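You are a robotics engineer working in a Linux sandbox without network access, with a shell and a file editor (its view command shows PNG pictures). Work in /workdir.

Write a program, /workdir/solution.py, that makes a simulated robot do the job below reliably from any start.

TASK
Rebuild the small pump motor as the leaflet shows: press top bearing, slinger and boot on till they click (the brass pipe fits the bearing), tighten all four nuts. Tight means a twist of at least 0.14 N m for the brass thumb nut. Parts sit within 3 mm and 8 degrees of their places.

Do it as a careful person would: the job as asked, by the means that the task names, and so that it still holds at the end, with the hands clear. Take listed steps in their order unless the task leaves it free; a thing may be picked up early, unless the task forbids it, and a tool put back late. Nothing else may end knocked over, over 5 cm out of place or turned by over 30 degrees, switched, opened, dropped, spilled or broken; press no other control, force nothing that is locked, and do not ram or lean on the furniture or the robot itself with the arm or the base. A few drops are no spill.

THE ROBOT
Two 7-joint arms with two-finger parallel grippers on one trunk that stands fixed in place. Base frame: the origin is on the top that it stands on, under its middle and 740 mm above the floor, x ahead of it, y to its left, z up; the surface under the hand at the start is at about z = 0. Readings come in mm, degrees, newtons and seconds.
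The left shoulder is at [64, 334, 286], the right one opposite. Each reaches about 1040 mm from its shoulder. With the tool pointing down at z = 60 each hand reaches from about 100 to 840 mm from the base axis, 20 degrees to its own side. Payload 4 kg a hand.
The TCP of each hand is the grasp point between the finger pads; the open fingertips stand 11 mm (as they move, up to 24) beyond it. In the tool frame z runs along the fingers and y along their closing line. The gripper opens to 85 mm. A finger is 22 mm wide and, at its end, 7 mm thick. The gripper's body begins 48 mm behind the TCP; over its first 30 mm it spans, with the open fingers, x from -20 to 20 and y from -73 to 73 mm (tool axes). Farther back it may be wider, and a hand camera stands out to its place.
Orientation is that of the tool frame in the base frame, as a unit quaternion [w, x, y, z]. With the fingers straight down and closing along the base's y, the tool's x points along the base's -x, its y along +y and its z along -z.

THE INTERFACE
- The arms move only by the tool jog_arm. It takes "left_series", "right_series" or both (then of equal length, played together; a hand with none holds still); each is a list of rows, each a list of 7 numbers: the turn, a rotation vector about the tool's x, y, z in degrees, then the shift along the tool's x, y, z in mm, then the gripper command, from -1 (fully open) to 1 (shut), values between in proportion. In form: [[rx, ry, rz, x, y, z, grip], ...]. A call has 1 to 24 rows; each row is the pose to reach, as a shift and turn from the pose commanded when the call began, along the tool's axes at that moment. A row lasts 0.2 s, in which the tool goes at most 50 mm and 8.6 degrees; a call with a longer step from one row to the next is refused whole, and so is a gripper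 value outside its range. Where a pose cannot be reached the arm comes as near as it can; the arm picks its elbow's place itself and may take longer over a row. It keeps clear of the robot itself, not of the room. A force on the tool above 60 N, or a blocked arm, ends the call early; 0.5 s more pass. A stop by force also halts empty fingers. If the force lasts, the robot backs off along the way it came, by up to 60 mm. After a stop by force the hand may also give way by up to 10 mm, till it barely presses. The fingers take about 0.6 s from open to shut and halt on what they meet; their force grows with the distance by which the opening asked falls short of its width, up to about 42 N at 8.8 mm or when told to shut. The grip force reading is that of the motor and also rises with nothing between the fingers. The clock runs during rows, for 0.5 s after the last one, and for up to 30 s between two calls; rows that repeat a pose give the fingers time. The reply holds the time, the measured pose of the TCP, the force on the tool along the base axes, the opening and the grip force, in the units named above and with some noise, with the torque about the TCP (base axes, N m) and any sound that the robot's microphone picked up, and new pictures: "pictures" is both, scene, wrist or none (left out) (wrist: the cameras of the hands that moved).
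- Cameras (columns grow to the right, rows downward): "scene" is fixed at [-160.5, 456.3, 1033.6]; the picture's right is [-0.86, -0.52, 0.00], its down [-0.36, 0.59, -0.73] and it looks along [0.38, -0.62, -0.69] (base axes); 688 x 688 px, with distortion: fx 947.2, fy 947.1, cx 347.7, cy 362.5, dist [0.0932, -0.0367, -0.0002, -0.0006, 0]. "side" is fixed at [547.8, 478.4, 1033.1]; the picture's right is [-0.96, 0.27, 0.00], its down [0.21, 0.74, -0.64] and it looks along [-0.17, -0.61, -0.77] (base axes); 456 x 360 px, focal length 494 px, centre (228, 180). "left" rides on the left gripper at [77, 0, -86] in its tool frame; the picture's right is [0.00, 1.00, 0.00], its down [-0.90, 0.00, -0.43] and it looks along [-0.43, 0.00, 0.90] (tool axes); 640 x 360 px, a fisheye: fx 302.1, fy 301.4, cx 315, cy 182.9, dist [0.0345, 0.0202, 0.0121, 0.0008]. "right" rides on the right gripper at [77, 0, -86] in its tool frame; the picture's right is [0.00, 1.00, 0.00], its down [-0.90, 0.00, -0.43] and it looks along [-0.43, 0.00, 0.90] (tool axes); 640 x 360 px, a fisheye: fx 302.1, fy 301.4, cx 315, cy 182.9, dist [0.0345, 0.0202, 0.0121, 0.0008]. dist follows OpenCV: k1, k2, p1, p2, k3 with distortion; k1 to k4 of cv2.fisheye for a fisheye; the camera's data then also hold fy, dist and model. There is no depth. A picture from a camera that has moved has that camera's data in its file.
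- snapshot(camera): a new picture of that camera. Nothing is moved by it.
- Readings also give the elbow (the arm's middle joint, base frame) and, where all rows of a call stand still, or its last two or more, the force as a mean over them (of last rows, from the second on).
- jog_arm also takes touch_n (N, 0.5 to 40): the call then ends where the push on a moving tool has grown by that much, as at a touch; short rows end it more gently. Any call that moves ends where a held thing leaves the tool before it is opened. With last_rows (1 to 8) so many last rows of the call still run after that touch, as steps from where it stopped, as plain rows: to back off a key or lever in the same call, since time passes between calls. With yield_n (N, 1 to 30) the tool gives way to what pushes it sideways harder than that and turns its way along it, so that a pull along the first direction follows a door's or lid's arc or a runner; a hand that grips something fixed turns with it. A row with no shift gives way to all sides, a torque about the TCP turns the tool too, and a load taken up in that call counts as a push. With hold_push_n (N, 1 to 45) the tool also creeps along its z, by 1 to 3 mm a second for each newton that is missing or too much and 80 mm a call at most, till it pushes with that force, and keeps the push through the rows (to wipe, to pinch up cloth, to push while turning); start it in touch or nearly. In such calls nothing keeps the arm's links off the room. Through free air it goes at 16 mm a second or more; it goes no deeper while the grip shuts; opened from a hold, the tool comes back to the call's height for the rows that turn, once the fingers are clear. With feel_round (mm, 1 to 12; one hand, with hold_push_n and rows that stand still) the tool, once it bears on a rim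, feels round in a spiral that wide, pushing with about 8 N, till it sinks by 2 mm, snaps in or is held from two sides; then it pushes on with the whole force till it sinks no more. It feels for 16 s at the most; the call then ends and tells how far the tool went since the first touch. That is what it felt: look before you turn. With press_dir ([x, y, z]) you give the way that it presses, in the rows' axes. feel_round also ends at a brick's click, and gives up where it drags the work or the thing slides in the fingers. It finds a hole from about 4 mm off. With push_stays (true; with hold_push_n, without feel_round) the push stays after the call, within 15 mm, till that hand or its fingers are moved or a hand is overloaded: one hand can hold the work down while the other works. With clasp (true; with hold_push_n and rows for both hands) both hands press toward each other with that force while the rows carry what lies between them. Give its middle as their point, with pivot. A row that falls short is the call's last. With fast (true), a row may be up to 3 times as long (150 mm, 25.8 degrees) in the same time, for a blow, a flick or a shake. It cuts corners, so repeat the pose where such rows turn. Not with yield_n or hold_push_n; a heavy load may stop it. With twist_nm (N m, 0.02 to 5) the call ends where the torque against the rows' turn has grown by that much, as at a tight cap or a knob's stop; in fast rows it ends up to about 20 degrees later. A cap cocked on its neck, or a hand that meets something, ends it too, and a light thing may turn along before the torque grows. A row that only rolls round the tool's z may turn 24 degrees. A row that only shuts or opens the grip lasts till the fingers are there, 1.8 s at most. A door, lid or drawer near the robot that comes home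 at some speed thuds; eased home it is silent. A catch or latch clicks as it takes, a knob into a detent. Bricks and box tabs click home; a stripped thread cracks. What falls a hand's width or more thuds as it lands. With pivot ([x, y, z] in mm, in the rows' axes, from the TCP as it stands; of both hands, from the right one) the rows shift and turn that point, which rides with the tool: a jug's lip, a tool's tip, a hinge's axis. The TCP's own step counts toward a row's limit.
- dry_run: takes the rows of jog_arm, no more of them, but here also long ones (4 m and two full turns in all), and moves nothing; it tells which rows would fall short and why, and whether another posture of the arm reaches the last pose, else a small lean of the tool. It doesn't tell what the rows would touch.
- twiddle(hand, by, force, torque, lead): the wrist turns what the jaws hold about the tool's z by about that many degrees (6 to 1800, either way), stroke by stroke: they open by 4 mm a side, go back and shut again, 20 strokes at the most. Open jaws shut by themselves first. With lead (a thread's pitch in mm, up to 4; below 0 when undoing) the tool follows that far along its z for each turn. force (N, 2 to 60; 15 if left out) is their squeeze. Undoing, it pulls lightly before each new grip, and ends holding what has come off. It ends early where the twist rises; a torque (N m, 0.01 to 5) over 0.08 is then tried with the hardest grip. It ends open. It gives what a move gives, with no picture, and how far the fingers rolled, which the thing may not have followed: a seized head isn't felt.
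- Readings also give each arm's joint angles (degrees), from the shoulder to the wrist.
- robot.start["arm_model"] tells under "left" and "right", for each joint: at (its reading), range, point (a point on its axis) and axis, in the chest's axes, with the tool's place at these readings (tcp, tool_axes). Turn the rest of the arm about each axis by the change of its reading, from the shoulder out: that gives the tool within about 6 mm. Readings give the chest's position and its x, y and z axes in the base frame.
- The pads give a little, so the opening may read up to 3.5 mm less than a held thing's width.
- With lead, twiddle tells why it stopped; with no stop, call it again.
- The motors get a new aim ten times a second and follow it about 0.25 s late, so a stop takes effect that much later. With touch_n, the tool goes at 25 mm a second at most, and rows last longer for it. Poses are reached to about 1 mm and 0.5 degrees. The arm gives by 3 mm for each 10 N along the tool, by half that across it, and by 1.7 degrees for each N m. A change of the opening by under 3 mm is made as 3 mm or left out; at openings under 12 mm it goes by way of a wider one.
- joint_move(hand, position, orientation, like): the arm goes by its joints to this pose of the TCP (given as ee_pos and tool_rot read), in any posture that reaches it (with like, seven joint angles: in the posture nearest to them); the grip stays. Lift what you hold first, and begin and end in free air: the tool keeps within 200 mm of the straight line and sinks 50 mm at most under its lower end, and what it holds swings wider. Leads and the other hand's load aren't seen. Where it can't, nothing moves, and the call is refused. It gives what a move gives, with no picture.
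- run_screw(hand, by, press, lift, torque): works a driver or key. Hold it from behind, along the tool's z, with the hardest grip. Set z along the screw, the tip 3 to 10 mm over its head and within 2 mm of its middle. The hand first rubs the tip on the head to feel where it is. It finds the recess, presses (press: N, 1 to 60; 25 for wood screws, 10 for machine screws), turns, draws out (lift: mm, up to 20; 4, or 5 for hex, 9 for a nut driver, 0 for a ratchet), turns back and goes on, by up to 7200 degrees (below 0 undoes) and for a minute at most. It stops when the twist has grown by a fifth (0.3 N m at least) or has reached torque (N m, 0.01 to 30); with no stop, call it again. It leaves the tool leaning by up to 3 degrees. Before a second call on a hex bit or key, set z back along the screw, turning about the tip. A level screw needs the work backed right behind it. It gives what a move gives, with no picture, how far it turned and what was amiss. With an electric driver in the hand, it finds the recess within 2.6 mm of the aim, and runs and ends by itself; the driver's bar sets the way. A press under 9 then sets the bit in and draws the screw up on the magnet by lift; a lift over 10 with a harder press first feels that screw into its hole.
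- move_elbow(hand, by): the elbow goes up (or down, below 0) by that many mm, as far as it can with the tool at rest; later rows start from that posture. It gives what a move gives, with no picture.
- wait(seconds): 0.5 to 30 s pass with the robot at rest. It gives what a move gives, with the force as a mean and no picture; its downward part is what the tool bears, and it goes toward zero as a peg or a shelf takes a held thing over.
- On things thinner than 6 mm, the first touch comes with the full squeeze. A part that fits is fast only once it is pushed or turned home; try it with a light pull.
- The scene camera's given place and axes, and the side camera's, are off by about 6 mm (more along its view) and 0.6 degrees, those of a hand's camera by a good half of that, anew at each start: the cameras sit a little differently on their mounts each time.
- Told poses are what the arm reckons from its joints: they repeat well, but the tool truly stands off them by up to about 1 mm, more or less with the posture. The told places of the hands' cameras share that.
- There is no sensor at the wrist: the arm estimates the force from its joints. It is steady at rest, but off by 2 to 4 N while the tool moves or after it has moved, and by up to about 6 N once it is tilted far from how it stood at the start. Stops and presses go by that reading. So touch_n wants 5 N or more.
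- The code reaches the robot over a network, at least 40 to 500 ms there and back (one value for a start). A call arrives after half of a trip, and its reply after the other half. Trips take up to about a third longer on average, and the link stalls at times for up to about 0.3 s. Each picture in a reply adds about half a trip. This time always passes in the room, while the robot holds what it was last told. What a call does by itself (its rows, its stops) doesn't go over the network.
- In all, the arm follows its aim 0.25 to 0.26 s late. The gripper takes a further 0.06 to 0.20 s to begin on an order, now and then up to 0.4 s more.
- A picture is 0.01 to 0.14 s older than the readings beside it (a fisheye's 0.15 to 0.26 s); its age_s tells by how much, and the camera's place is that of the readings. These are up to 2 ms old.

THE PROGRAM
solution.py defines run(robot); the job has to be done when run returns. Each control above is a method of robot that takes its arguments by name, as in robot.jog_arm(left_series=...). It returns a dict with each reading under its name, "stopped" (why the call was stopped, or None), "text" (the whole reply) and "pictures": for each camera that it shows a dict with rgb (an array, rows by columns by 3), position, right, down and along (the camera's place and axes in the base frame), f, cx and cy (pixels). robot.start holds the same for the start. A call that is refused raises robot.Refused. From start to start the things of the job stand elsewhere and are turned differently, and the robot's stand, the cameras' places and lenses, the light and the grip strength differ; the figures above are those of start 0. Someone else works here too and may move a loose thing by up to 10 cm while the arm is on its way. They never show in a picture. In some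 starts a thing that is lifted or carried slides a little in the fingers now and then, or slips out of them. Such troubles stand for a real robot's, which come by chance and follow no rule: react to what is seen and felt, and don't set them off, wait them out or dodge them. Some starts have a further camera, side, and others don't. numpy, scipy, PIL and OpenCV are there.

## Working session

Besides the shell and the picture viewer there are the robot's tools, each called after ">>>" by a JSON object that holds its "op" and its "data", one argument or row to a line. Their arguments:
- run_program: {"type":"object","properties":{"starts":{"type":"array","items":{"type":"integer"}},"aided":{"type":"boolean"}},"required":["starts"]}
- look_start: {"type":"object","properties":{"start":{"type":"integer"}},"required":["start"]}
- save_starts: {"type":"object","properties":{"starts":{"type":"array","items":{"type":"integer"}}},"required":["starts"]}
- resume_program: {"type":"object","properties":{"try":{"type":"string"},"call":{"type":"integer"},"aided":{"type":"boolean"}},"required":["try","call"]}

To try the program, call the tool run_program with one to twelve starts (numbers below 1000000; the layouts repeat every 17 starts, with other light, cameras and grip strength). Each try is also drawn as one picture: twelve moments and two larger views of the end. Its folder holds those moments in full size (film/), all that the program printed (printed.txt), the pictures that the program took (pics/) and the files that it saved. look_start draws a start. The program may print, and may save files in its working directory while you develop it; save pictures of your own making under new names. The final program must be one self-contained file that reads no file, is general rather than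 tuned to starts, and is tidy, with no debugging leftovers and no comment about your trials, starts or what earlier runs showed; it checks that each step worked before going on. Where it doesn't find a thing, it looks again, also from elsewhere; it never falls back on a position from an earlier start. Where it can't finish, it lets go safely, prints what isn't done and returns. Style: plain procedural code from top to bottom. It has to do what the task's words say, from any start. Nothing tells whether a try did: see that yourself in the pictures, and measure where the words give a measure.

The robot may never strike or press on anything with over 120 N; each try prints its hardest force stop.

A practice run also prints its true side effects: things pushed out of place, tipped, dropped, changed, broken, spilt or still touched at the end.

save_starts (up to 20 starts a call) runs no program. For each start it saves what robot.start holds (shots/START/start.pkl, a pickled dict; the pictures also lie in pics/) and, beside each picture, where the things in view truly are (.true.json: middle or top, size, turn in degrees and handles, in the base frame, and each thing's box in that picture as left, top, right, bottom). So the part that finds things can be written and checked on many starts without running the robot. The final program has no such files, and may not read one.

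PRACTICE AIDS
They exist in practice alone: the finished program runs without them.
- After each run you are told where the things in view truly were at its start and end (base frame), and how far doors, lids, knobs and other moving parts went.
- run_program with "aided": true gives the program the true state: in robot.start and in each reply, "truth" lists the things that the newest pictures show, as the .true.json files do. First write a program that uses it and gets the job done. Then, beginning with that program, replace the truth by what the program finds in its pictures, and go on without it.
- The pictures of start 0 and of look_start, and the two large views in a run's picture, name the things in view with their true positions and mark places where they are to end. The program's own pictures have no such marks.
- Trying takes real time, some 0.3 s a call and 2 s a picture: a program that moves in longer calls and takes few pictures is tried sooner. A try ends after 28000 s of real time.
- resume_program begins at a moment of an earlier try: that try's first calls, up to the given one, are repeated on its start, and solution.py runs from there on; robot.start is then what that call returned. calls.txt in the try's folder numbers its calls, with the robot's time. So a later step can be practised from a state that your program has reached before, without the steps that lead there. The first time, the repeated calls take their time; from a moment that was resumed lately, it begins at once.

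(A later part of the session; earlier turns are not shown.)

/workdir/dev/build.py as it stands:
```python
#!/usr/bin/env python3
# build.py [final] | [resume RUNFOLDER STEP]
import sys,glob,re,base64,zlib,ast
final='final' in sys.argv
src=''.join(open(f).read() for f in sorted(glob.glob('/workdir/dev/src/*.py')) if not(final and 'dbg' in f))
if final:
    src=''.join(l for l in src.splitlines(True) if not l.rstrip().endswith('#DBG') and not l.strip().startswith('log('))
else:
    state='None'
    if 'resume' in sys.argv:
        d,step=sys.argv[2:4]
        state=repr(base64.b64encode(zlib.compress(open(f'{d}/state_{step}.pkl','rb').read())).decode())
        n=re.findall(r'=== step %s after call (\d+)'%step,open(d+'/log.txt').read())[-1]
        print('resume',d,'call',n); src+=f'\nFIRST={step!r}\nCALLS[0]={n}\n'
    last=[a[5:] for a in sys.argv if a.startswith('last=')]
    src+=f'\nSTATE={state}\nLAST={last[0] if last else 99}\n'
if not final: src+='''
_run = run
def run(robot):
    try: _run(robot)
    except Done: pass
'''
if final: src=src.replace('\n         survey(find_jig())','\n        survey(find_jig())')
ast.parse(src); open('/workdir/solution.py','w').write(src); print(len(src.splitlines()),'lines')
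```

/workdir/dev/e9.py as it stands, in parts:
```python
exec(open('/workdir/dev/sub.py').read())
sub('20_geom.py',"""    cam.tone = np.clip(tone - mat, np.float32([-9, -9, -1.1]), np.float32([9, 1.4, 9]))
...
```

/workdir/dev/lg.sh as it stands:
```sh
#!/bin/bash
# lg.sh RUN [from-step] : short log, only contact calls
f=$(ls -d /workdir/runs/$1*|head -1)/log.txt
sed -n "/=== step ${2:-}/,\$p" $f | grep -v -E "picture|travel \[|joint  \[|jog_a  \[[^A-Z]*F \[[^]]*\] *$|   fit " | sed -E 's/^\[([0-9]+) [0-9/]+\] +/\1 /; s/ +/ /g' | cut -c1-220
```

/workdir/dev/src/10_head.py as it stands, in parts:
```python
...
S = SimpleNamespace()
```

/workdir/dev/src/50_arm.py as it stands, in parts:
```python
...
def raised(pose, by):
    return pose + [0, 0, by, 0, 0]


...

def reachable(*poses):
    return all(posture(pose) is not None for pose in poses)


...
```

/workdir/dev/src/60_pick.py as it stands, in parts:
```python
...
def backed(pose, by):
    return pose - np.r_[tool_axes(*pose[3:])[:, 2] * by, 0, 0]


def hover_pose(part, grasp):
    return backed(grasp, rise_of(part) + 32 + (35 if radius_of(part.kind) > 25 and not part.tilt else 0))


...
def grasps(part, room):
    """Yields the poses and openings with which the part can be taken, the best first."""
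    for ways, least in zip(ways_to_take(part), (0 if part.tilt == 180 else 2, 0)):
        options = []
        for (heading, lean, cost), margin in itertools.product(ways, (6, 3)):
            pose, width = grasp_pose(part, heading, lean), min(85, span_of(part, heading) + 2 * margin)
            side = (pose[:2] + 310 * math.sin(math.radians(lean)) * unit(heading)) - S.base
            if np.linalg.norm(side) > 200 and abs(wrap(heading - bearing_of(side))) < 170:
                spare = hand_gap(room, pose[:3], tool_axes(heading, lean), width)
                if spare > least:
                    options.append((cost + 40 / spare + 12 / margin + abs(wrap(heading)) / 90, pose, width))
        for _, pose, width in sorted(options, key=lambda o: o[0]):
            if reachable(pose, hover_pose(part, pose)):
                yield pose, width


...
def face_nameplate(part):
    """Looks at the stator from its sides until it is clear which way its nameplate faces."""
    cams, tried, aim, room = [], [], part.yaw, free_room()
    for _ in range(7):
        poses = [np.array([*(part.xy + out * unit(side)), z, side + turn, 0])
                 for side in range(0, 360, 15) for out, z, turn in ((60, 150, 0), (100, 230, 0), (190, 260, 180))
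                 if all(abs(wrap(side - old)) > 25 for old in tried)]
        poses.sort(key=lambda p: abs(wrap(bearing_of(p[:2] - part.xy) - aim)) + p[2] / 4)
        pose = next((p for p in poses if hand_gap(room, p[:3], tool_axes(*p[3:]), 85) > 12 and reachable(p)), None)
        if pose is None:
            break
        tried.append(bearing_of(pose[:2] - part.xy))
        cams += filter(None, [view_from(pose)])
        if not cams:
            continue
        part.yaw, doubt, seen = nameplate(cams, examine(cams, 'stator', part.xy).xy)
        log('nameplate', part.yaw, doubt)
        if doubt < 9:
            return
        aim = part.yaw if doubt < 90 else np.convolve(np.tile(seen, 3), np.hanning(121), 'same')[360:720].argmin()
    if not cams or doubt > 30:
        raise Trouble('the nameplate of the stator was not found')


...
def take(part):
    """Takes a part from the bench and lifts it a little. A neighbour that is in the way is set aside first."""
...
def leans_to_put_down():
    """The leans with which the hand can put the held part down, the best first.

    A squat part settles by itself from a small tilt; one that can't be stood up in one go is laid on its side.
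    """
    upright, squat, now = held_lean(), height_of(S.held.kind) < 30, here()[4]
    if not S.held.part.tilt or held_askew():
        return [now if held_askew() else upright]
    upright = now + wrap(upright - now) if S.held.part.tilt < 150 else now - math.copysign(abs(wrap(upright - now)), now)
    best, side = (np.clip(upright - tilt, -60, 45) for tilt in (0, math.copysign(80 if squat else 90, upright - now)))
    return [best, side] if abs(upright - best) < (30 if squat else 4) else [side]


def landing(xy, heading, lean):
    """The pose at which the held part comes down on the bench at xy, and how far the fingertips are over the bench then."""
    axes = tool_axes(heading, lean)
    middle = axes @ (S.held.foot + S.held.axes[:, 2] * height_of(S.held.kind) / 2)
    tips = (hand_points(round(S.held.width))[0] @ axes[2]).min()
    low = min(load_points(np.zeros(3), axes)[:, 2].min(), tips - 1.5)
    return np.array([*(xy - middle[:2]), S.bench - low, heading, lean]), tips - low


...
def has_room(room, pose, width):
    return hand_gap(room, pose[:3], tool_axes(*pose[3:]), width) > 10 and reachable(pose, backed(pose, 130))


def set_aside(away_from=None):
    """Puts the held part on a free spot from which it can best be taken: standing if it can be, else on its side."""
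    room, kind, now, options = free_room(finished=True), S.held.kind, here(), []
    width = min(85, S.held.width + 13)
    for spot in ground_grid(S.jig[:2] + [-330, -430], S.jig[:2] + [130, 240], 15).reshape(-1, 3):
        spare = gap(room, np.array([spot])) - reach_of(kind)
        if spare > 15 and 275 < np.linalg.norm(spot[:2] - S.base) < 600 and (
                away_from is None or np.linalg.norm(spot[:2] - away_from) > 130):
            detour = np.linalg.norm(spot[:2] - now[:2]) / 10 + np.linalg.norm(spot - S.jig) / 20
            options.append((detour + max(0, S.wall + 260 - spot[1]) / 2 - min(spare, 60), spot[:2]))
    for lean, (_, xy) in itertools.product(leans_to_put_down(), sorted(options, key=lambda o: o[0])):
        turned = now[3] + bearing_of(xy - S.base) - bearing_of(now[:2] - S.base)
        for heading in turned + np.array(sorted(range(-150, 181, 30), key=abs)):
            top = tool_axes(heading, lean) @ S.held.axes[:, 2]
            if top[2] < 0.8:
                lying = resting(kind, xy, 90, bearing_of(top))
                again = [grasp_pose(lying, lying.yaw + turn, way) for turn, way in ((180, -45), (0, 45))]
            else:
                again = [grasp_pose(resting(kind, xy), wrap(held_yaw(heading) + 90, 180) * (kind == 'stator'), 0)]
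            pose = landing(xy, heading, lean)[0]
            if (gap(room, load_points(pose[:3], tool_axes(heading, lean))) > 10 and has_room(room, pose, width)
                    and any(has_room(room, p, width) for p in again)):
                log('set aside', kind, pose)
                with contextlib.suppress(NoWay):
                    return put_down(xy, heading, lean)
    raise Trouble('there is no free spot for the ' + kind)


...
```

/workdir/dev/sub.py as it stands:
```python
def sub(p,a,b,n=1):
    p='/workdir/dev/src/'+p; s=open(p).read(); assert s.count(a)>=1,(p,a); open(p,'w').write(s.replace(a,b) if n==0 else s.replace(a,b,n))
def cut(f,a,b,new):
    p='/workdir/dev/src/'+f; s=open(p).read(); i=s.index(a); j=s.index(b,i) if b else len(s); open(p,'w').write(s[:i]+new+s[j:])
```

```bash
cd /workdir; cat > /tmp/e1.py <<'EOF'
exec(open('/workdir/dev/sub.py').read())
cut('60_pick.py',"    best, side = (np.clip","def landing",'''    best, less, side = (np.clip(upright - math.copysign(tilt, upright - now), -60, 45) for tilt in (0, 15, 80 if squat else 90))
    return [lean for lean in (best, less) if abs(upright - lean) < (30 if squat else 4)] + [side]


''')
cut('50_arm.py',"def reachable","def jog",'''def reachable(*poses, spare=0):
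    """Whether the arm reaches all these poses, with so many degrees to spare in each joint."""
    return all(q is not None and np.abs(q[:, None] - S.arm.range).min() >= spare for q in map(posture, poses))


''')
sub('60_pick.py',"reachable(pose, backed(pose, 130))","reachable(pose, backed(pose, 130), raised(pose, 100), spare=5)")
sub('60_pick.py',"if reachable(pose, hover_pose(part, pose)):","if reachable(pose, hover_pose(part, pose), spare=3 * (part.tilt > 0)):")
sub('60_pick.py',"""    for _ in range(7):
        if not part.tilt:
            return part
        take(part)
        part = set_aside()
""","""    for count in range(7):
        if not part.tilt:
            return part
        take(part)
        part = set_aside(away_from=part.xy if count > 1 else None)
""")
sub('60_pick.py',"""            options.append((detour + max(0, S.wall + 260 - spot[1]) / 2 - min(spare, 60), spot[:2]))
""","""            cramped = max(0, S.wall + 260 - spot[1], 260 - np.linalg.norm(spot[:2])) / 2
            options.append((detour + cramped - min(spare, 60), spot[:2]))
""")
EOF
python3 /tmp/e1.py; export OMP_NUM_THREADS=1; (timeout 550 python3 dev/fake2.py 0 1 2 5 6 7 8 9 > /tmp/a.txt 2>&1 &  timeout 550 python3 dev/fake2.py 3 4 10 11 12 13 14 15 16 > /tmp/b.txt 2>&1; wait); cat /tmp/a.txt /tmp/b.txt | sed 's/np.float64//g' | cut -c1-200
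```

```text
0 good [2, 1, 2, 2, 2, 2, 2, 2, 2, 2, 2, 2]
1 good [3, 2, 2, 2, 2, 2, 2, 2, 2, 2, 1, 2]
2 fan 180 [-35. -91.] 352 FAIL there is no free spot for the fan cpu 3  
2 good [1, 1, 2, 2, 1, 2, 2, 2, 1, 2, 2]
5 good [2, 1, 2, 2, 2, 2, 2, 2, 2, 2, 2, 2]
6 capacitor 90 [-90.  16.] 294 FAIL the hand has no room to take the capacitor cpu 2  
6 rotor 90 [ -31. -162.] 103 OK cpu 1 [90] [0] [('', [355.0, -420.0, 31.0], [30.0, 40.0, 23.0, 141.0, 88.0, 15.0, -175.0], (0.0), (1.6))]
6 pipe 90 [  -3. -101.] 79 FAIL the hand has no room to take the pipe cpu 3  
6 fan 180 [-101. -266.] 341 FAIL there is no free spot for the fan cpu 6  
6 good [1, 2, 1, 2, 2, 2, 2, 2]
7 spacer 90 [-71. -31.] 358 FAIL the hand has no room to take the spacer cpu 4  
7 good [1, 2, 2, 1, 2, 2, 3, 1, 2, 2, 2]
8 spacer 90 [ 69. -72.] 39 FAIL the hand has no room to take the spacer cpu 3  
8 capacitor 90 [-68. -74.] 166 FAIL the hand has no room to take the capacitor cpu 1  
8 fan 180 [ -39. -107.] 266 FAIL there is no free spot for the fan cpu 2  
8 good [1, 2, 2, 2, 2, 2, 2, 2, 2]
9 nut 180 [-86. -10.] 282 OK cpu 21 [0] [85] [80] [0] 
9 good [1, 2, 2, 2, 2, 2, 2, 1, 2, 2, 3]
3 good [2, 2, 2, 2, 1, 2, 2, 1, 2, 2, 1, 2]
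4 nut 90 [-76. -35.] 179 FAIL the hand has no room to take the nut cpu 3  
4 nut 180 [-124.  -14.] 126 FAIL there is no free spot for the nut cpu 13  
4 boot 180 [  10. -102.] 284 FAIL there is no free spot for the boot cpu 10  
4 good [1, 2, 2, 2, 2, 1, 2, 3, 2]
10 stator 90 [-242. -281.] 157 FAIL the hand has no room to take the stator cpu 0  
10 good [2, 2, 2, 2, 1, 2, 2, 1, 2, 2, 2]
11 stator 90 [ -23. -110.] 24 FAIL the hand has no room to take the stator cpu 0  
11 good [2, 1, 1, 2, 1, 2, 1, 2, 2, 2, 2]
12 capacitor 90 [-87.  18.] 250 FAIL the hand has no room to take the capacitor cpu 1  
12 stator 90 [ -37. -107.] 358 FAIL the hand has no room to take the stator cpu 0  
12 good [1, 1, 2, 2, 2, 2, 2, 2, 2, 2]
13 nut 180 [-12. 133.] 158 OK cpu 78 [90] [24] 
13 slinger 180 [-11. -74.] 229 OK cpu 125 [80] [20] 
13 good [1, 1, 3, 2, 2, 1, 2, 2, 2, 2]
14 boot 90 [-92. -12.] 17 FAIL the hand has no room to take the boot cpu 2  
14 boot 180 [-103.  -16.] 286 FAIL the hand has no room to take the boot cpu 3  
14 capacitor 90 [-93. -29.] 242 FAIL the hand has no room to take the capacitor cpu 2  
14 good [1, 2, 2, 2, 2, 2, 2, 2, 2]
```

```bash
cd /workdir; export OMP_NUM_THREADS=1; (timeout 550 python3 dev/fake.py 0 1 2 5 6 7 8 9 > /tmp/a.txt 2>&1 &  timeout 550 python3 dev/fake.py 3 4 10 11 12 13 14 15 16 > /tmp/b.txt 2>&1; wait); cat /tmp/a.txt /tmp/b.txt | sed 's/np.float64//g' | cut -c1-260; python3 dev/build.py
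```

```text
0 OK t 1038 calls 535 jm 66 pics 112 cpu 24 noroute 2 via 0 3:stator(10) 6:sleeve(20) 7:bearing(29) 12:spacer(-29) 21:slinger(14) 23:capacitor(10) 24:boot(14) []
1 OK t 1112 calls 573 jm 70 pics 118 cpu 36 noroute 2 via 0 2:bearing(0) 3:stator(10) 6:sleeve(14) 11:bell(14) 12:spacer(25) 13:spacer(-35) 18:nut(20) 23:capacitor(5) 24:boot(5) []
2 OK t 1048 calls 566 jm 70 pics 118 cpu 37 noroute 0 via 0 2:bearing(14) 3:stator(25) 5:fan(5) 7:bearing(29) 13:spacer(5) 14:spacer(10) 16:nut(25) 21:slinger(35) 24:boot(5) []
5 OK t 1138 calls 584 jm 71 pics 118 cpu 44 noroute 8 via 1 0:spacer(-29) 1:spring(-10) 2:bearing(0) 2:bearing(-25) 3:stator(20) 12:spacer(-35) 21:slinger(10) 23:capacitor(35) 24:boot(20) []
6 OK t 1150 calls 613 jm 74 pics 124 cpu 36 noroute 0 via 0 1:spring(20) 2:bearing(-5) 5:fan(10) 7:bearing(14) 13:spacer(14) 15:spacer(29) 16:nut(10) 18:nut(25) 19:nut(20) 21:slinger(25) 23:capacitor(10) []
7 OK t 1091 calls 558 jm 69 pics 115 cpu 37 noroute 4 via 1 2:bearing(0) 3:stator(-5) 12:spacer(-59) 15:spacer(29) 16:nut(5) 17:nut(25) 23:capacitor(14) 24:boot(5) []
8 OK t 1109 calls 576 jm 70 pics 118 cpu 33 noroute 0 via 0 1:spring(-29) 2:bearing(14) 3:stator(29) 5:fan(10) 15:spacer(10) 16:nut(29) 17:nut(10) 18:nut(10) 21:slinger(20) []
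9 OK t 1056 calls 573 jm 70 pics 118 cpu 36 noroute 0 via 0 2:rotor(5) 2:bearing(5) 2:bearing(0) 2:bearing(25) 11:bell(20) 12:spacer(10) 13:spacer(5) 23:capacitor(-10) 24:boot(20) [('wall', 2), (2, [110.0, -110.0, 28.0], [67.0, 30.0, -5.0, 145.0, -13.0, 7.0, -
3 OK t 1006 calls 513 jm 62 pics 106 cpu 26 noroute 8 via 0 2:bearing(0) 2:bearing(14) 3:stator(20) 19:nut(-10) 24:boot(20) [(3, [203.0, -321.0, 69.0], [24.0, 24.0, 3.0, 145.0, 15.0, 29.0, 12.0], (0.3), (0.0)), (3, [203.0, -321.0, 69.0], [24.0, 24.0, 3.0, 145.
4 OK t 1049 calls 543 jm 68 pics 112 cpu 30 noroute 2 via 2 2:rotor(5) 2:bearing(29) 5:fan(29) 6:sleeve(-55) 18:nut(-10) 23:capacitor(20) 24:boot(25) []
10 OK t 1077 calls 562 jm 69 pics 115 cpu 46 noroute 10 via 1 3:stator(5) 6:sleeve(25) 15:spacer(35) 16:nut(-35) 17:nut(5) 18:nut(-20) 21:slinger(20) 23:capacitor(25) []
11 OK t 1107 calls 581 jm 73 pics 121 cpu 44 noroute 6 via 1 2:bearing(5) 2:bearing(0) 2:bearing(20) 5:fan(25) 6:sleeve(-14) 12:spacer(10) 14:spacer(10) 21:slinger(5) 23:capacitor(10) 24:boot(29) []
12 OK t 1003 calls 524 jm 64 pics 109 cpu 31 noroute 4 via 0 1:spring(14) 2:rotor(10) 6:sleeve(5) 13:spacer(29) 14:spacer(14) 21:slinger(29) []
13 OK t 1014 calls 534 jm 69 pics 112 cpu 53 noroute 26 via 3 2:bearing(0) 3:stator(25) 5:fan(10) 6:sleeve(20) 13:spacer(5) 15:spacer(25) 21:slinger(20) []
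14 OK t 1193 calls 619 jm 78 pics 127 cpu 51 noroute 4 via 2 2:rotor(10) 2:bearing(-5) 6:sleeve(20) 7:bearing(20) 12:spacer(14) 16:nut(14) 17:nut(10) 18:nut(25) 19:nut(29) 21:slinger(14) 23:capacitor(25) 24:boot(-40) []
15 OK t 1143 calls 598 jm 74 pics 124 cpu 38 noroute 0 via 0 1:spring(20) 2:bearing(-40) 2:bearing(0) 2:bearing(-29) 3:stator(5) 6:sleeve(14) 15:spacer(14) 16:nut(25) 21:slinger(29) 23:capacitor(10) 24:boot(10) []
16 OK t 1012 calls 538 jm 66 pics 112 cpu 44 noroute 6 via 0 2:rotor(14) 6:sleeve(5) 13:spacer(10) 14:spacer(35) 15:spacer(5) 17:nut(14) 23:capacitor(14) []
1852 lines
```

```bash
cd /workdir; ls runs | tail -3; wc -l solution.py; tail -8 solution.py
```

```text
026_start29
026_start32
026_start33
1852 solution.py

STATE=None
LAST=99

_run = run
def run(robot):
    try: _run(robot)
    except Done: pass
```

>>> {"op": "run_program", "data": {
  "starts": [6,7,9,10,13,14],
  "aided": true
}}

```text
start 6: the program ran to its end; ended at 2202 s after 782 calls; force stops 0; side effects: none; picture: runs/027_start6/film.png
truly, at the start (base frame, mm): wave spring middle [118.0, -192.0, 4.0], turned -155.0 degrees; small ball bearing middle [269.0, -269.0, 5.0], turned -161.0 degrees; small stator middle [181.0, -560.0, 40.0], turned 96.0 degrees; small rotor middle [461.0, -619.0, 69.0], turned 7.0 degrees; cooling fan middle [247.0, -659.0, 14.0], turned 71.0 degrees; brass shaft sleeve middle [314.0, -446.0, 6.0], turned -125.0 degrees; small end bell middle [350.0, -637.0, 16.0], turned -90.0 degrees; stud spacer middle [145.0, -342.0, 5.0], turned 161.0 degrees; stud spacer middle [322.0, -140.0, 5.0], turned 82.0 degrees; stud spacer middle [290.0, -74.0, 5.0], turned -115.0 degrees; stud spacer middle [228.0, -330.0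, 5.0], turned -168.0 degrees; small capacitor middle [298.0, -218.0, 32.0], turned 78.0 degrees; small ball bearing middle [184.0, -219.0, 5.0], turned 46.0 degrees; brass thumb nut middle [536.0, -673.0, 7.0], turned 26.0 degrees; brass thumb nut middle [122.0, -447.0, 7.0], turned 15.0 degrees; brass thumb nut middle [480.0, -493.0, 7.0], turned 148.0 degrees
truly, at the end (base frame, mm): wave spring middle [380.0, -231.0, 18.0], turned 80.0 degrees; small ball bearing middle [380.0, -232.0, 26.0], turned 121.0 degrees; small stator middle [381.0, -232.0, 62.0], turned -91.0 degrees; small rotor middle [380.0, -232.0, 91.0], turned 6.0 degrees; cooling fan middle [380.0, -232.0, 90.0], turned 15.0 degrees; brass shaft sleeve middle [381.0, -232.0, 110.0], turned -46.0 degrees; small end bell middle [381.0, -231.0, 114.0], turned 180.0 degrees; stud spacer middle [345.0, -197.0, 115.0], turned -159.0 degrees; stud spacer middle [416.0, -197.0, 115.0], turned 121.0 degrees; stud spacer middle [345.0, -267.0, 115.0], turned 165.0 degrees; stud spacer middle [416.0, -267.0, 115.0], turned -104.0 degrees; small capacitor middle [380.0, -152.0, 44.0], turned 153.0 degrees; small ball bearing middle [380.0, -232.0, 120.0], turned -4.0 degrees; brass thumb nut middle [345.0, -197.0, 126.0], turned 46.0 degrees; brass thumb nut middle [345.0, -267.0, 126.0], turned -135.0 degrees; brass thumb nut middle [415.0, -267.0, 126.0], turned 149.0 degrees
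Trouble: the spring slipped out of the fingers.
Trouble: the bearing slipped out of the fingers.
Trouble: the slinger is no longer where it was.
The motor is rebuilt.

start 7: the program crashed; ended at 566 s after 260 calls; force stops 0; side effects: none; picture: runs/027_start7/film.png
truly, at the start (base frame, mm): wave spring middle [232.0, -145.0, 4.0], turned 143.0 degrees; small ball bearing middle [302.0, -504.0, 5.0], turned -165.0 degrees; small stator middle [51.0, -553.0, 40.0], turned -121.0 degrees; small rotor middle [483.0, -610.0, 69.0], turned -12.0 degrees; cooling fan middle [360.0, -363.0, 14.0], turned -32.0 degrees; brass shaft sleeve middle [508.0, -489.0, 6.0], turned 65.0 degrees; small end bell middle [332.0, -654.0, 16.0], turned 42.0 degrees; stud spacer middle [292.0, -155.0, 5.0], turned 178.0 degrees; stud spacer middle [266.0, -226.0, 5.0], turned -63.0 degrees; stud spacer middle [380.0, -113.0, 5.0], turned 135.0 degrees; stud spacer middle [185.0, -271.0, 5.0], turned -91.0 degrees; small capacitor middle [184.0, -216.0, 32.0], turned 157.0 degrees; small ball bearing middle [457.0, -305.0, 5.0], turned -87.0 degrees; brass thumb nut middle [463.0, -454.0, 7.0], turned 15.0 degrees; brass thumb nut middle [153.0, -596.0, 7.0], turned -137.0 degrees; brass thumb nut middle [172.0, -328.0, 7.0], turned -160.0 degrees
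truly, at the end (base frame, mm): wave spring middle [379.0, -232.0, 18.0], turned -172.0 degrees; small ball bearing middle [380.0, -232.0, 26.0], turned 174.0 degrees; small stator middle [380.0, -232.0, 62.0], turned -90.0 degrees; small rotor middle [380.0, -232.0, 91.0], turned -12.0 degrees; cooling fan middle [380.0, -232.0, 90.0], turned 23.0 degrees; brass shaft sleeve middle [380.0, -232.0, 110.0], turned -84.0 degrees; small end bell middle [380.0, -232.0, 114.0], turned 0.0 degrees; stud spacer middle [292.0, -155.0, 5.0], turned 178.0 degrees; stud spacer middle [469.0, -48.0, 5.0], turned 122.0 degrees; stud spacer middle [380.0, -113.0, 5.0], turned 135.0 degrees; stud spacer middle [185.0, -271.0, 5.0], turned -91.0 degrees; small capacitor middle [184.0, -216.0, 32.0], turned 157.0 degrees; small ball bearing middle [380.0, -232.0, 120.0], turned -122.0 degrees; brass thumb nut middle [463.0, -454.0, 7.0], turned 15.0 degrees; brass thumb nut middle [153.0, -596.0, 7.0], turned -137.0 degrees; brass thumb nut middle [172.0, -328.0, 7.0], turned -160.0 degrees
Trouble: the hand has no room to take the spacer.
Traceback (most recent call last):
  File "solution.py", line 1851, in run
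    try: _run(robot)
         ~~~~^^^^^^^
  File "solution.py", line 1833, in run
    attempt(*steps[0][1:])
    ~~~~~~~^^^^^^^^^^^^^^^
  File "solution.py", line 1813, in attempt
    survey([])
    ~~~~~~^^^^
  File "solution.py", line 1131, in survey
    S.loose = found = find_parts(cams, wanted())
                      ~~~~~~~~~~^^^^^^^^^^^^^^^^
  File "solution.py", line 606, in find_parts
    matches = [examine(cams, kind, xy) for kind in sorted(set(wanted) | rivals) for xy in candidates(cams, kind, ground)]
                                                                                          ~~~~~~~~~~^^^^^^^^^^^^^^^^^^^^
  File "solution.py", line 597, in candidates
    face, mat = colour_map(cams, colour, ground + [0, 0, z])
                ~~~~~~~~~~^^^^^^^^^^^^^^^^^^^^^^^^^^^^^^^^^^
  File "solution.py", line 580, in colour_map
    return cv2.split(np.float32(total / weight))
           ~~~~~~~~~^^^^^^^^^^^^^^^^^^^^^^^^^^^^
cv2.error: OpenCV(4.12.0) :-1: error: (-5:Bad argument) in function 'split'
> Overload resolution failed:
>  - m is not a numpy array, neither a scalar
>  - Expected Ptr<cv::UMat> for argument 'm'

start 9: the program ran to its end; ended at 1892 s after 610 calls; force stops 0; side effects: none; picture: runs/027_start9/film.png
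truly, at the start (base frame, mm): wave spring middle [329.0, 178.0, 4.0], turned -3.0 degrees; small ball bearing middle [463.0, -384.0, 5.0], turned -80.0 degrees; small stator middle [252.0, -181.0, 40.0], turned -92.0 degrees; small rotor middle [170.0, -175.0, 69.0], turned -71.0 degrees; cooling fan middle [490.0, -266.0, 14.0], turned 2.0 degrees; brass shaft sleeve middle [283.0, 197.0, 6.0], turned 160.0 degrees; small end bell middle [212.0, -327.0, 16.0], turned 139.0 degrees; stud spacer middle [327.0, -115.0, 5.0], turned 111.0 degrees; stud spacer middle [478.0, 90.0, 5.0], turned -12.0 degrees; stud spacer middle [155.0, 165.0, 5.0], turned 87.0 degrees; stud spacer middle [395.0, 173.0, 5.0], turned -177.0 degrees; small capacitor middle [288.0, 14.0, 32.0], turned 172.0 degrees; small ball bearing middle [109.0, -110.0, 5.0], turned 170.0 degrees; brass thumb nut middle [231.0, -82.0, 7.0], turned 46.0 degrees; brass thumb nut middle [334.0, -238.0, 7.0], turned 8.0 degrees; brass thumb nut middle [273.0, -83.0, 7.0], turned -3.0 degrees
truly, at the end (base frame, mm): wave spring middle [380.0, 68.0, 18.0], turned 9.0 degrees; small ball bearing middle [380.0, 68.0, 26.0], turned -9.0 degrees; small stator middle [379.0, 68.0, 62.0], turned -90.0 degrees; small rotor middle [380.0, 68.0, 91.0], turned -90.0 degrees; cooling fan middle [380.0, 68.0, 90.0], turned 37.0 degrees; brass shaft sleeve middle [380.0, 68.0, 110.0], turned 159.0 degrees; small end bell middle [380.0, 68.0, 114.0], turned -180.0 degrees; stud spacer middle [345.0, 33.0, 115.0], turned 71.0 degrees; stud spacer middle [416.0, 103.0, 115.0], turned -45.0 degrees; stud spacer middle [345.0, 104.0, 115.0], turned 88.0 degrees; stud spacer middle [415.0, 33.0, 115.0], turned -113.0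 degrees; small capacitor middle [380.0, 149.0, 44.0], turned -98.0 degrees; small ball bearing middle [380.0, 68.0, 120.0], turned 60.0 degrees; brass thumb nut middle [345.0, 33.0, 126.0], turned -12.0 degrees; brass thumb nut middle [345.0, 103.0, 126.0], turned 34.0 degrees; brass thumb nut middle [415.0, 103.0, 126.0], turned -113.0 degrees
The motor is rebuilt.

start 10: the program ran to its end; ended at 2051 s after 706 calls; force stops 0; side effects: none; picture: runs/027_start10/film.png
truly, at the start (base frame, mm): wave spring middle [426.0, -385.0, 4.0], turned -93.0 degrees; small ball bearing middle [483.0, -302.0, 5.0], turned 173.0 degrees; small stator middle [133.0, -527.0, 40.0], turned -57.0 degrees; small rotor middle [484.0, -560.0, 69.0], turned -20.0 degrees; cooling fan middle [148.0, -654.0, 14.0], turned -158.0 degrees; brass shaft sleeve middle [149.0, -266.0, 6.0], turned 155.0 degrees; small end bell middle [385.0, -647.0, 16.0], turned 54.0 degrees; stud spacer middle [381.0, -350.0, 5.0], turned 145.0 degrees; stud spacer middle [228.0, -46.0, 5.0], turned -67.0 degrees; stud spacer middle [302.0, -446.0, 5.0], turned -57.0 degrees; stud spacer middle [136.0, -315.0, 5.0], turned -165.0 degrees; small capacitor middle [166.0, -396.0, 32.0], turned -78.0 degrees; small ball bearing middle [480.0, -225.0, 5.0], turned -11.0 degrees; brass thumb nut middle [262.0, -241.0, 7.0], turned -97.0 degrees; brass thumb nut middle [284.0, -298.0, 7.0], turned 41.0 degrees; brass thumb nut middle [291.0, -525.0, 7.0], turned 68.0 degrees
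truly, at the end (base frame, mm): wave spring middle [381.0, -232.0, 18.0], turned -101.0 degrees; small ball bearing middle [380.0, -232.0, 26.0], turned 144.0 degrees; small stator middle [380.0, -231.0, 62.0], turned -89.0 degrees; small rotor middle [381.0, -232.0, 91.0], turned -21.0 degrees; cooling fan middle [381.0, -232.0, 90.0], turned 147.0 degrees; brass shaft sleeve middle [381.0, -232.0, 110.0], turned 125.0 degrees; small end bell middle [381.0, -231.0, 114.0], turned 0.0 degrees; stud spacer middle [416.0, -196.0, 115.0], turned 155.0 degrees; stud spacer middle [345.0, -268.0, 115.0], turned -151.0 degrees; stud spacer middle [416.0, -267.0, 115.0], turned -17.0 degrees; stud spacer middle [345.0, -196.0, 115.0], turned -80.0 degrees; small capacitor middle [380.0, -151.0, 44.0], turned 37.0 degrees; small ball bearing middle [381.0, -232.0, 120.0], turned -52.0 degrees; brass thumb nut middle [345.0, -267.0, 126.0], turned 8.0 degrees; brass thumb nut middle [415.0, -267.0, 126.0], turned 92.0 degrees; brass thumb nut middle [345.0, -197.0, 126.0], turned 117.0 degrees
Trouble: the robot refused a move (it found no way there; nothing moved).
Trouble: the robot refused a move (it found no way there; nothing moved).
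The motor is rebuilt.

start 13: the program ran to its end; ended at 923 s after 323 calls; force stops 0; side effects: none; picture: runs/027_start13/film.png
truly, at the start (base frame, mm): wave spring middle [157.0, 271.0, 4.0], turned -55.0 degrees; small ball bearing middle [109.0, 104.0, 5.0], turned 134.0 degrees; small stator middle [-2.0, -183.0, 40.0], turned 28.0 degrees; small rotor middle [277.0, -164.0, 69.0], turned -125.0 degrees; cooling fan middle [232.0, -243.0, 14.0], turned -86.0 degrees; brass shaft sleeve middle [88.0, 37.0, 6.0], turned 37.0 degrees; small end bell middle [304.0, -353.0, 16.0], turned -133.0 degrees; stud spacer middle [28.0, 88.0, 5.0], turned -81.0 degrees; stud spacer middle [188.0, -152.0, 5.0], turned 32.0 degrees; stud spacer middle [356.0, -56.0, 5.0], turned 175.0 degrees; stud spacer middle [462.0, -190.0, 5.0], turned 173.0 degrees; small capacitor middle [237.0, -18.0, 32.0], turned -154.0 degrees; small ball bearing middle [170.0, 116.0, 5.0], turned -108.0 degrees; brass thumb nut middle [407.0, -13.0, 7.0], turned 16.0 degrees; brass thumb nut middle [304.0, 205.0, 7.0], turned -160.0 degrees; brass thumb nut middle [90.0, -66.0, 7.0], turned -8.0 degrees
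truly, at the end (base frame, mm): wave spring middle [330.0, 68.0, 18.0], turned -64.0 degrees; small ball bearing middle [330.0, 68.0, 27.0], turned 133.0 degrees; small stator middle [-2.0, -183.0, 40.0], turned 28.0 degrees; small rotor middle [277.0, -164.0, 69.0], turned -125.0 degrees; cooling fan middle [232.0, -243.0, 14.0], turned -86.0 degrees; brass shaft sleeve middle [88.0, 37.0, 6.0], turned 37.0 degrees; small end bell middle [304.0, -353.0, 16.0], turned -133.0 degrees; stud spacer middle [28.0, 88.0, 5.0], turned -81.0 degrees; stud spacer middle [188.0, -152.0, 5.0], turned 32.0 degrees; stud spacer middle [356.0, -56.0, 5.0], turned 175.0 degrees; stud spacer middle [462.0, -190.0, 5.0], turned 173.0 degrees; small capacitor middle [237.0, -18.0, 32.0], turned -154.0 degrees; small ball bearing middle [285.0, -62.0, 5.0], turned -110.0 degrees; brass thumb nut middle [407.0, -13.0, 7.0], turned 16.0 degrees; brass thumb nut middle [304.0, 205.0, 7.0], turned -160.0 degrees; brass thumb nut middle [90.0, -66.0, 7.0], turned -8.0 degrees
Trouble: the bearing is no longer where it was.
Trouble: the nameplate of the stator was not found.
Trouble: the nameplate of the stator was not found.
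Trouble: the nameplate of the stator was not found.
Trouble: the nameplate of the stator was not found.
Trouble: the nameplate of the stator was not found.
Trouble: the nameplate of the stator was not found.
Trouble: the nameplate of the stator was not found.
Trouble: the nameplate of the stator was not found.
Stopped: eight tries failed. Not done: fit the stator; fit the rotor; fit the fan; fit the sleeve; fit the top bearing; set the pipe on the top bearing; press the top bearing on; put the pipe back; fit the end bell; fit spacer 1; fit spacer 2; fit spacer 3; fit spacer 4; run on nut 1; run on nut 2; run on nut 3; run on nut 4; tighten the nuts; fit the slinger; press the slinger on; fit the capacitor; fit the boot; press the boot on.

start 14: the program ran to its end; ended at 2108 s after 677 calls; force stops 0; side effects: none; picture: runs/027_start14/film.png
truly, at the start (base frame, mm): wave spring middle [118.0, -645.0, 4.0], turned 24.0 degrees; small ball bearing middle [103.0, -724.0, 5.0], turned 18.0 degrees; small stator middle [420.0, -448.0, 40.0], turned -101.0 degrees; small rotor middle [27.0, -479.0, 69.0], turned -17.0 degrees; cooling fan middle [195.0, -561.0, 14.0], turned 64.0 degrees; brass shaft sleeve middle [193.0, -389.0, 6.0], turned 149.0 degrees; small end bell middle [307.0, -702.0, 16.0], turned -84.0 degrees; stud spacer middle [449.0, -626.0, 5.0], turned 174.0 degrees; stud spacer middle [439.0, -570.0, 5.0], turned -70.0 degrees; stud spacer middle [322.0, -137.0, 5.0], turned 52.0 degrees; stud spacer middle [202.0, -214.0, 5.0], turned 143.0 degrees; small capacitor middle [181.0, -303.0, 32.0], turned -168.0 degrees; small ball bearing middle [27.0, -565.0, 5.0], turned 61.0 degrees; brass thumb nut middle [263.0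, -390.0, 7.0], turned 162.0 degrees; brass thumb nut middle [152.0, -394.0, 7.0], turned 119.0 degrees; brass thumb nut middle [25.0, -416.0, 7.0], turned 100.0 degrees
truly, at the end (base frame, mm): small ball bearing middle [330.0, -282.0, 26.0], turned -84.0 degrees; small stator middle [329.0, -282.0, 62.0], turned -91.0 degrees; small rotor middle [330.0, -282.0, 91.0], turned 113.0 degrees; cooling fan middle [329.0, -282.0, 90.0], turned 63.0 degrees; brass shaft sleeve middle [330.0, -282.0, 110.0], turned 70.0 degrees; small end bell middle [330.0, -282.0, 114.0], turned 180.0 degrees; stud spacer middle [295.0, -247.0, 115.0], turned 38.0 degrees; stud spacer middle [295.0, -318.0, 115.0], turned 39.0 degrees; stud spacer middle [365.0, -317.0, 115.0], turned -14.0 degrees; stud spacer middle [366.0, -247.0, 115.0], turned 63.0 degrees; small capacitor middle [330.0, -201.0, 44.0], turned -138.0 degrees; small ball bearing middle [330.0, -282.0, 120.0], turned -113.0 degrees; brass thumb nut middle [365.0, -318.0, 126.0], turned -179.0 degrees; brass thumb nut middle [295.0, -317.0, 126.0], turned 106.0 degrees; brass thumb nut middle [295.0, -247.0, 126.0], turned -136.0 degrees; brass thumb nut middle [365.0, -247.0, 126.0], turned 55.0 degrees
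Trouble: the robot refused a move (it found no way there; nothing moved).
The motor is rebuilt.
```

```bash
cd /workdir; dev/lg.sh 027_start7 12 | cut -c1-200 | tail -30; echo; grep -v picture runs/027_start7/log.txt | tail -8 | sed -E 's/ +/ /g' | cut -c1-200
```

```text
234 === step 12 after call 234 fit spacer 1
234 take spacer [ 264.1 -211.6 24.5 275. -55. ] 26
239 pinpoint spacer [ 0. -0.7] 0.6 0.7
241 jog_a {'touch_n': 9} [ 263.6 -212.5 25.4 -85. -55. ] w 26.0 g0 F [1.4 2.1 0.1] 
242 gauge spacer 0.43 [-0.13, 0.63, -0.01, 0.0] 0.59
242 held truly off by [-0.5 -0.8 -0.8] tilt 0 told tilt 0.2
243 set aside spacer [471.3 -62.6 24.5 99.6 -55. ]
244 REFUSED [471.3 -62.6 165. 99.6 -55. ] [ -1.8 41.5 -5.8 104.5 -60.6 62.5 140.5]
244 REFUSED [471.3 -62.6 165. 99.6 -55. ] [ 17.3 42.6 23. 105.3 -71.9 78.3 147.8]
245 REFUSED [471.3 -62.6 125. 99.6 -55. ] [-18.2 51.3 -31.4 104.5 -45.8 45.3 133.1]
245 REFUSED [471.3 -62.6 245. 99.6 -55. ] [-18.4 36.9 -31.1 100.4 -44.8 58.4 120. ]
245 REFUSED [471.3 -62.6 245. 99.6 -55. ] [ -8.9 34. -16.3 100.8 -52.5 64.5 126.1]
248 gauge spacer 0.56 [-0.95, -0.03, -1.06, -0.0] 0.3
248 held truly off by [ 0.3 -0.9 0.4] tilt 0 told tilt 0.2
250 jog_a {'touch_n': 7} [471. -61.5 30.7 99.6 -55. ] w 14.0 g37 F [2.3 0.8 2.4] 
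251 jog_a {'touch_n': 5} [471.1 -61.6 24.2 99.6 -55. ] w 14.0 g37 F [3.1 1.2 2.9] 
252 TRUTH stud spacer [469.0, -48.0, 5.0] yaw 122.0 tilt 0 [0.0, 10.0]
253 take spacer [469.5 -48.1 26.9 -5.4 0. ] 26
253 take spacer [469.5 -48.1 26.9 -15.4 0. ] 26
253 take spacer [469.5 -48.1 26.9 -45.4 0. ] 26
253 take spacer [469.5 -48.1 26.9 29.6 0. ] 26
253 take spacer [469.5 -48.1 26.9 39.6 0. ] 26
253 take spacer [469.5 -48.1 26.9 -80.4 0. ] 26
253 take spacer [469.5 -48.1 26.9 49.6 0. ] 26
253 take spacer [ 469.5 -48.1 26.9 -125.4 0. ] 26
253 TROUBLE the hand has no room to take the spacer
255 jog_a {'touch_n': 15} [476.4 -93.5 94.8 99.6 -55. ] w 33.6 g0 F [ 1.9 0.8 -1.2] 

[255 566/1118] jog_a {'touch_n': 15} [476.4 -93.5 94.8 99.6 -55. ] w 33.6 g0 F [ 1.9 0.8 -1.2] 
[255 566/1119] travel [ 439.5 -203.1 300. 0. 0. ] None
[255 566/1120] travel [ 439.5 -383.1 300. 0. 0. ] None
[255 566/1121] travel [ 439.5 -563.1 300. 0. 0. ] None
[255 566/1122] travel [ 249.5 -563.1 300. 0. 0. ] None
[255 566/1123] travel [ 129.5 -583.1 300. 0. 0. ] None
[255 566/1124] travel [ 249.5 -203.1 300. 0. 0. ] None
[255 566/1125] travel [ 159.5 -143.1 300. 0. 0. ] None
```

```bash
cd /workdir; grep -v picture runs/027_start13/log.txt | sed -n '/=== step 3/,$p' | sed -E 's/ +/ /g' | cut -c1-170 | head -40; grep -c REFUSED runs/027_*/log.txt
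```

```text
[107 216/398] === step 3 after call 107 fit the stator
[107 216/401] travel [ -93.9 -347.5 260. 420. 0. ] None
[107 216/402] travel [ 43.6 -140.5 150. 45. 0. ] [[330.0, 68.0, 165.0], [210.0, -102.0, 222.0], [44.0, -140.0, 150.0]]
[108 220/406] jog_a [330.3 68.4 165.5 0. -0. ] w 45.2 g0 F [ 1.1 -2.6 1.6] 
[109 222/407] joint [ 209.8 -102.4 221.8 3.1 -0. ] w 45.2 g0 F [ 0.8 -1.4 0.3] 
[110 225/411] joint [ 43.6 -141. 149.8 45. -0. ] w 45.2 g0 F [ 2.1 -0.4 1.4] 
[111 226/414] jog_a [ 43.7 -140.9 149.8 45. -0. ] w 85.2 g0 F [ 2.1 -0.4 1.3] 
[111 226/415] nameplate 225.5 539.0
[111 226/417] travel [ -56.8 -167.4 150. 165. 0. ] None
[111 226/417] nameplate 225.5 539.0
[111 226/419] travel [ -41.3 -140.5 150. 135. 0. ] None
[111 226/419] nameplate 225.5 539.0
[111 226/421] travel [ -95.5 -208.8 230. 195. 0. ] None
[111 226/421] nameplate 225.5 539.0
[111 226/421] TROUBLE the nameplate of the stator was not found
[112 234/429] jog_a [ 43.7 -140.9 149.8 45. -0. ] w 85.2 g0 F [ 2.2 -0.5 1.3] 
[112 234/429] travel [390.3 98.5 300. 0. 0. ] [[44.0, -140.0, 150.0], [204.0, -114.0, 137.0], [390.0, 98.0, 300.0]]
[113 236/432] joint [ 204.8 -113.4 137.4 4.8 -0. ] w 85.2 g0 F [ 0.7 -3. 0.3] 
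[114 240/436] joint [390.1 98.8 299.8 0. -0. ] w 85.2 g0 F [ 1.3 -3.1 0.7] 
[115 241/441] jog_a [390.2 98.7 300. 0. -0. ] w 85.2 g0 F [ 1.3 -3.1 0.8] 
[115 241/441] travel [390.3 -81.5 300. 0. 0. ] [[390.0, 98.0, 300.0], [390.0, -82.0, 300.0]]
[116 243/444] joint [390.1 -82.2 299.8 0. -0. ] w 85.2 g0 F [ 1.6 -0.4 2. ] 
[117 244/447] jog_a [390.2 -81.7 299.6 0. -0. ] w 85.2 g0 F [ 1.8 -0.4 1.6] 
[117 244/447] travel [ 390.3 -261.5 300. 0. 0. ] [[390.0, -82.0, 300.0], [390.0, -262.0, 300.0]]
[118 246/450] joint [ 390.1 -262.5 300.3 0. -0. ] w 85.2 g0 F [2.1 0.2 1.9] 
[119 248/452] jog_a [ 390.3 -262. 300. 0. -0. ] w 85.2 g0 F [2.2 0.2 1.7] 
[119 248/453] travel [200.3 -81.5 300. 0. 0. ] [[390.0, -262.0, 300.0], [200.0, -82.0, 300.0]]
[120 251/458] joint [200.3 -81.5 300. 0. -0. ] w 85.2 g0 F [ 3.3 -2.3 1. ] 
[121 252/461] jog_a [200.7 -81.5 300.1 0. -0. ] w 85.2 g0 F [ 3.3 -2.3 1. ] 
[121 252/461] travel [200.3 98.5 300. 0. 0. ] [[200.0, -82.0, 300.0], [200.0, 98.0, 300.0]]
[122 254/465] joint [200.2 99.1 299.9 0. -0. ] w 85.2 g0 F [ 0.9 -3.1 2.3] 
[123 256/469] jog_a [200.3 98.7 300.3 0. -0. ] w 85.2 g0 F [ 1. -3. 2.5] 
[123 256/469] travel [110.3 158.5 300. 0. 0. ] [[200.0, 98.0, 300.0], [110.0, 158.0, 300.0]]
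[124 258/472] joint [110.6 158.5 300. 0. -0. ] w 85.2 g0 F [ 1.8 -3.9 0.4] 
[125 259/475] jog_a [110.6 158.4 300.4 0. -0. ] w 85.2 g0 F [ 1.9 -4. 0.6] 
[125 259/480] found 18 of 18 [('bell', [306.0, -353.0], np.float64(0.32)), ('stator', [0.0, -183.0], np.float64(0.31)), ('fan', [234.0, -243.0], np.float64(0.27)), ('pipe
[125 259/484] travel [ -69.6 -253.6 230. 225. 0. ] None
[125 259/487] travel [ 43.6 -140.5 150. 45. 0. ] [[110.0, 158.0, 300.0], [138.0, -69.0, 222.0], [44.0, -140.0, 165.0]]
[126 274/503] joint [138. -68.9 221.6 3.1 -0. ] w 85.2 g0 F [ 2.2 -0.5 2.2] 
[127 276/506] joint [ 43. -140.3 164.6 45. -0. ] w 85.2 g0 F [ 0.1 -2.7 3.4] 
runs/027_start10/log.txt:15
runs/027_start13/log.txt:0
runs/027_start14/log.txt:6
runs/027_start6/log.txt:0
runs/027_start7/log.txt:5
runs/027_start9/log.txt:0
```

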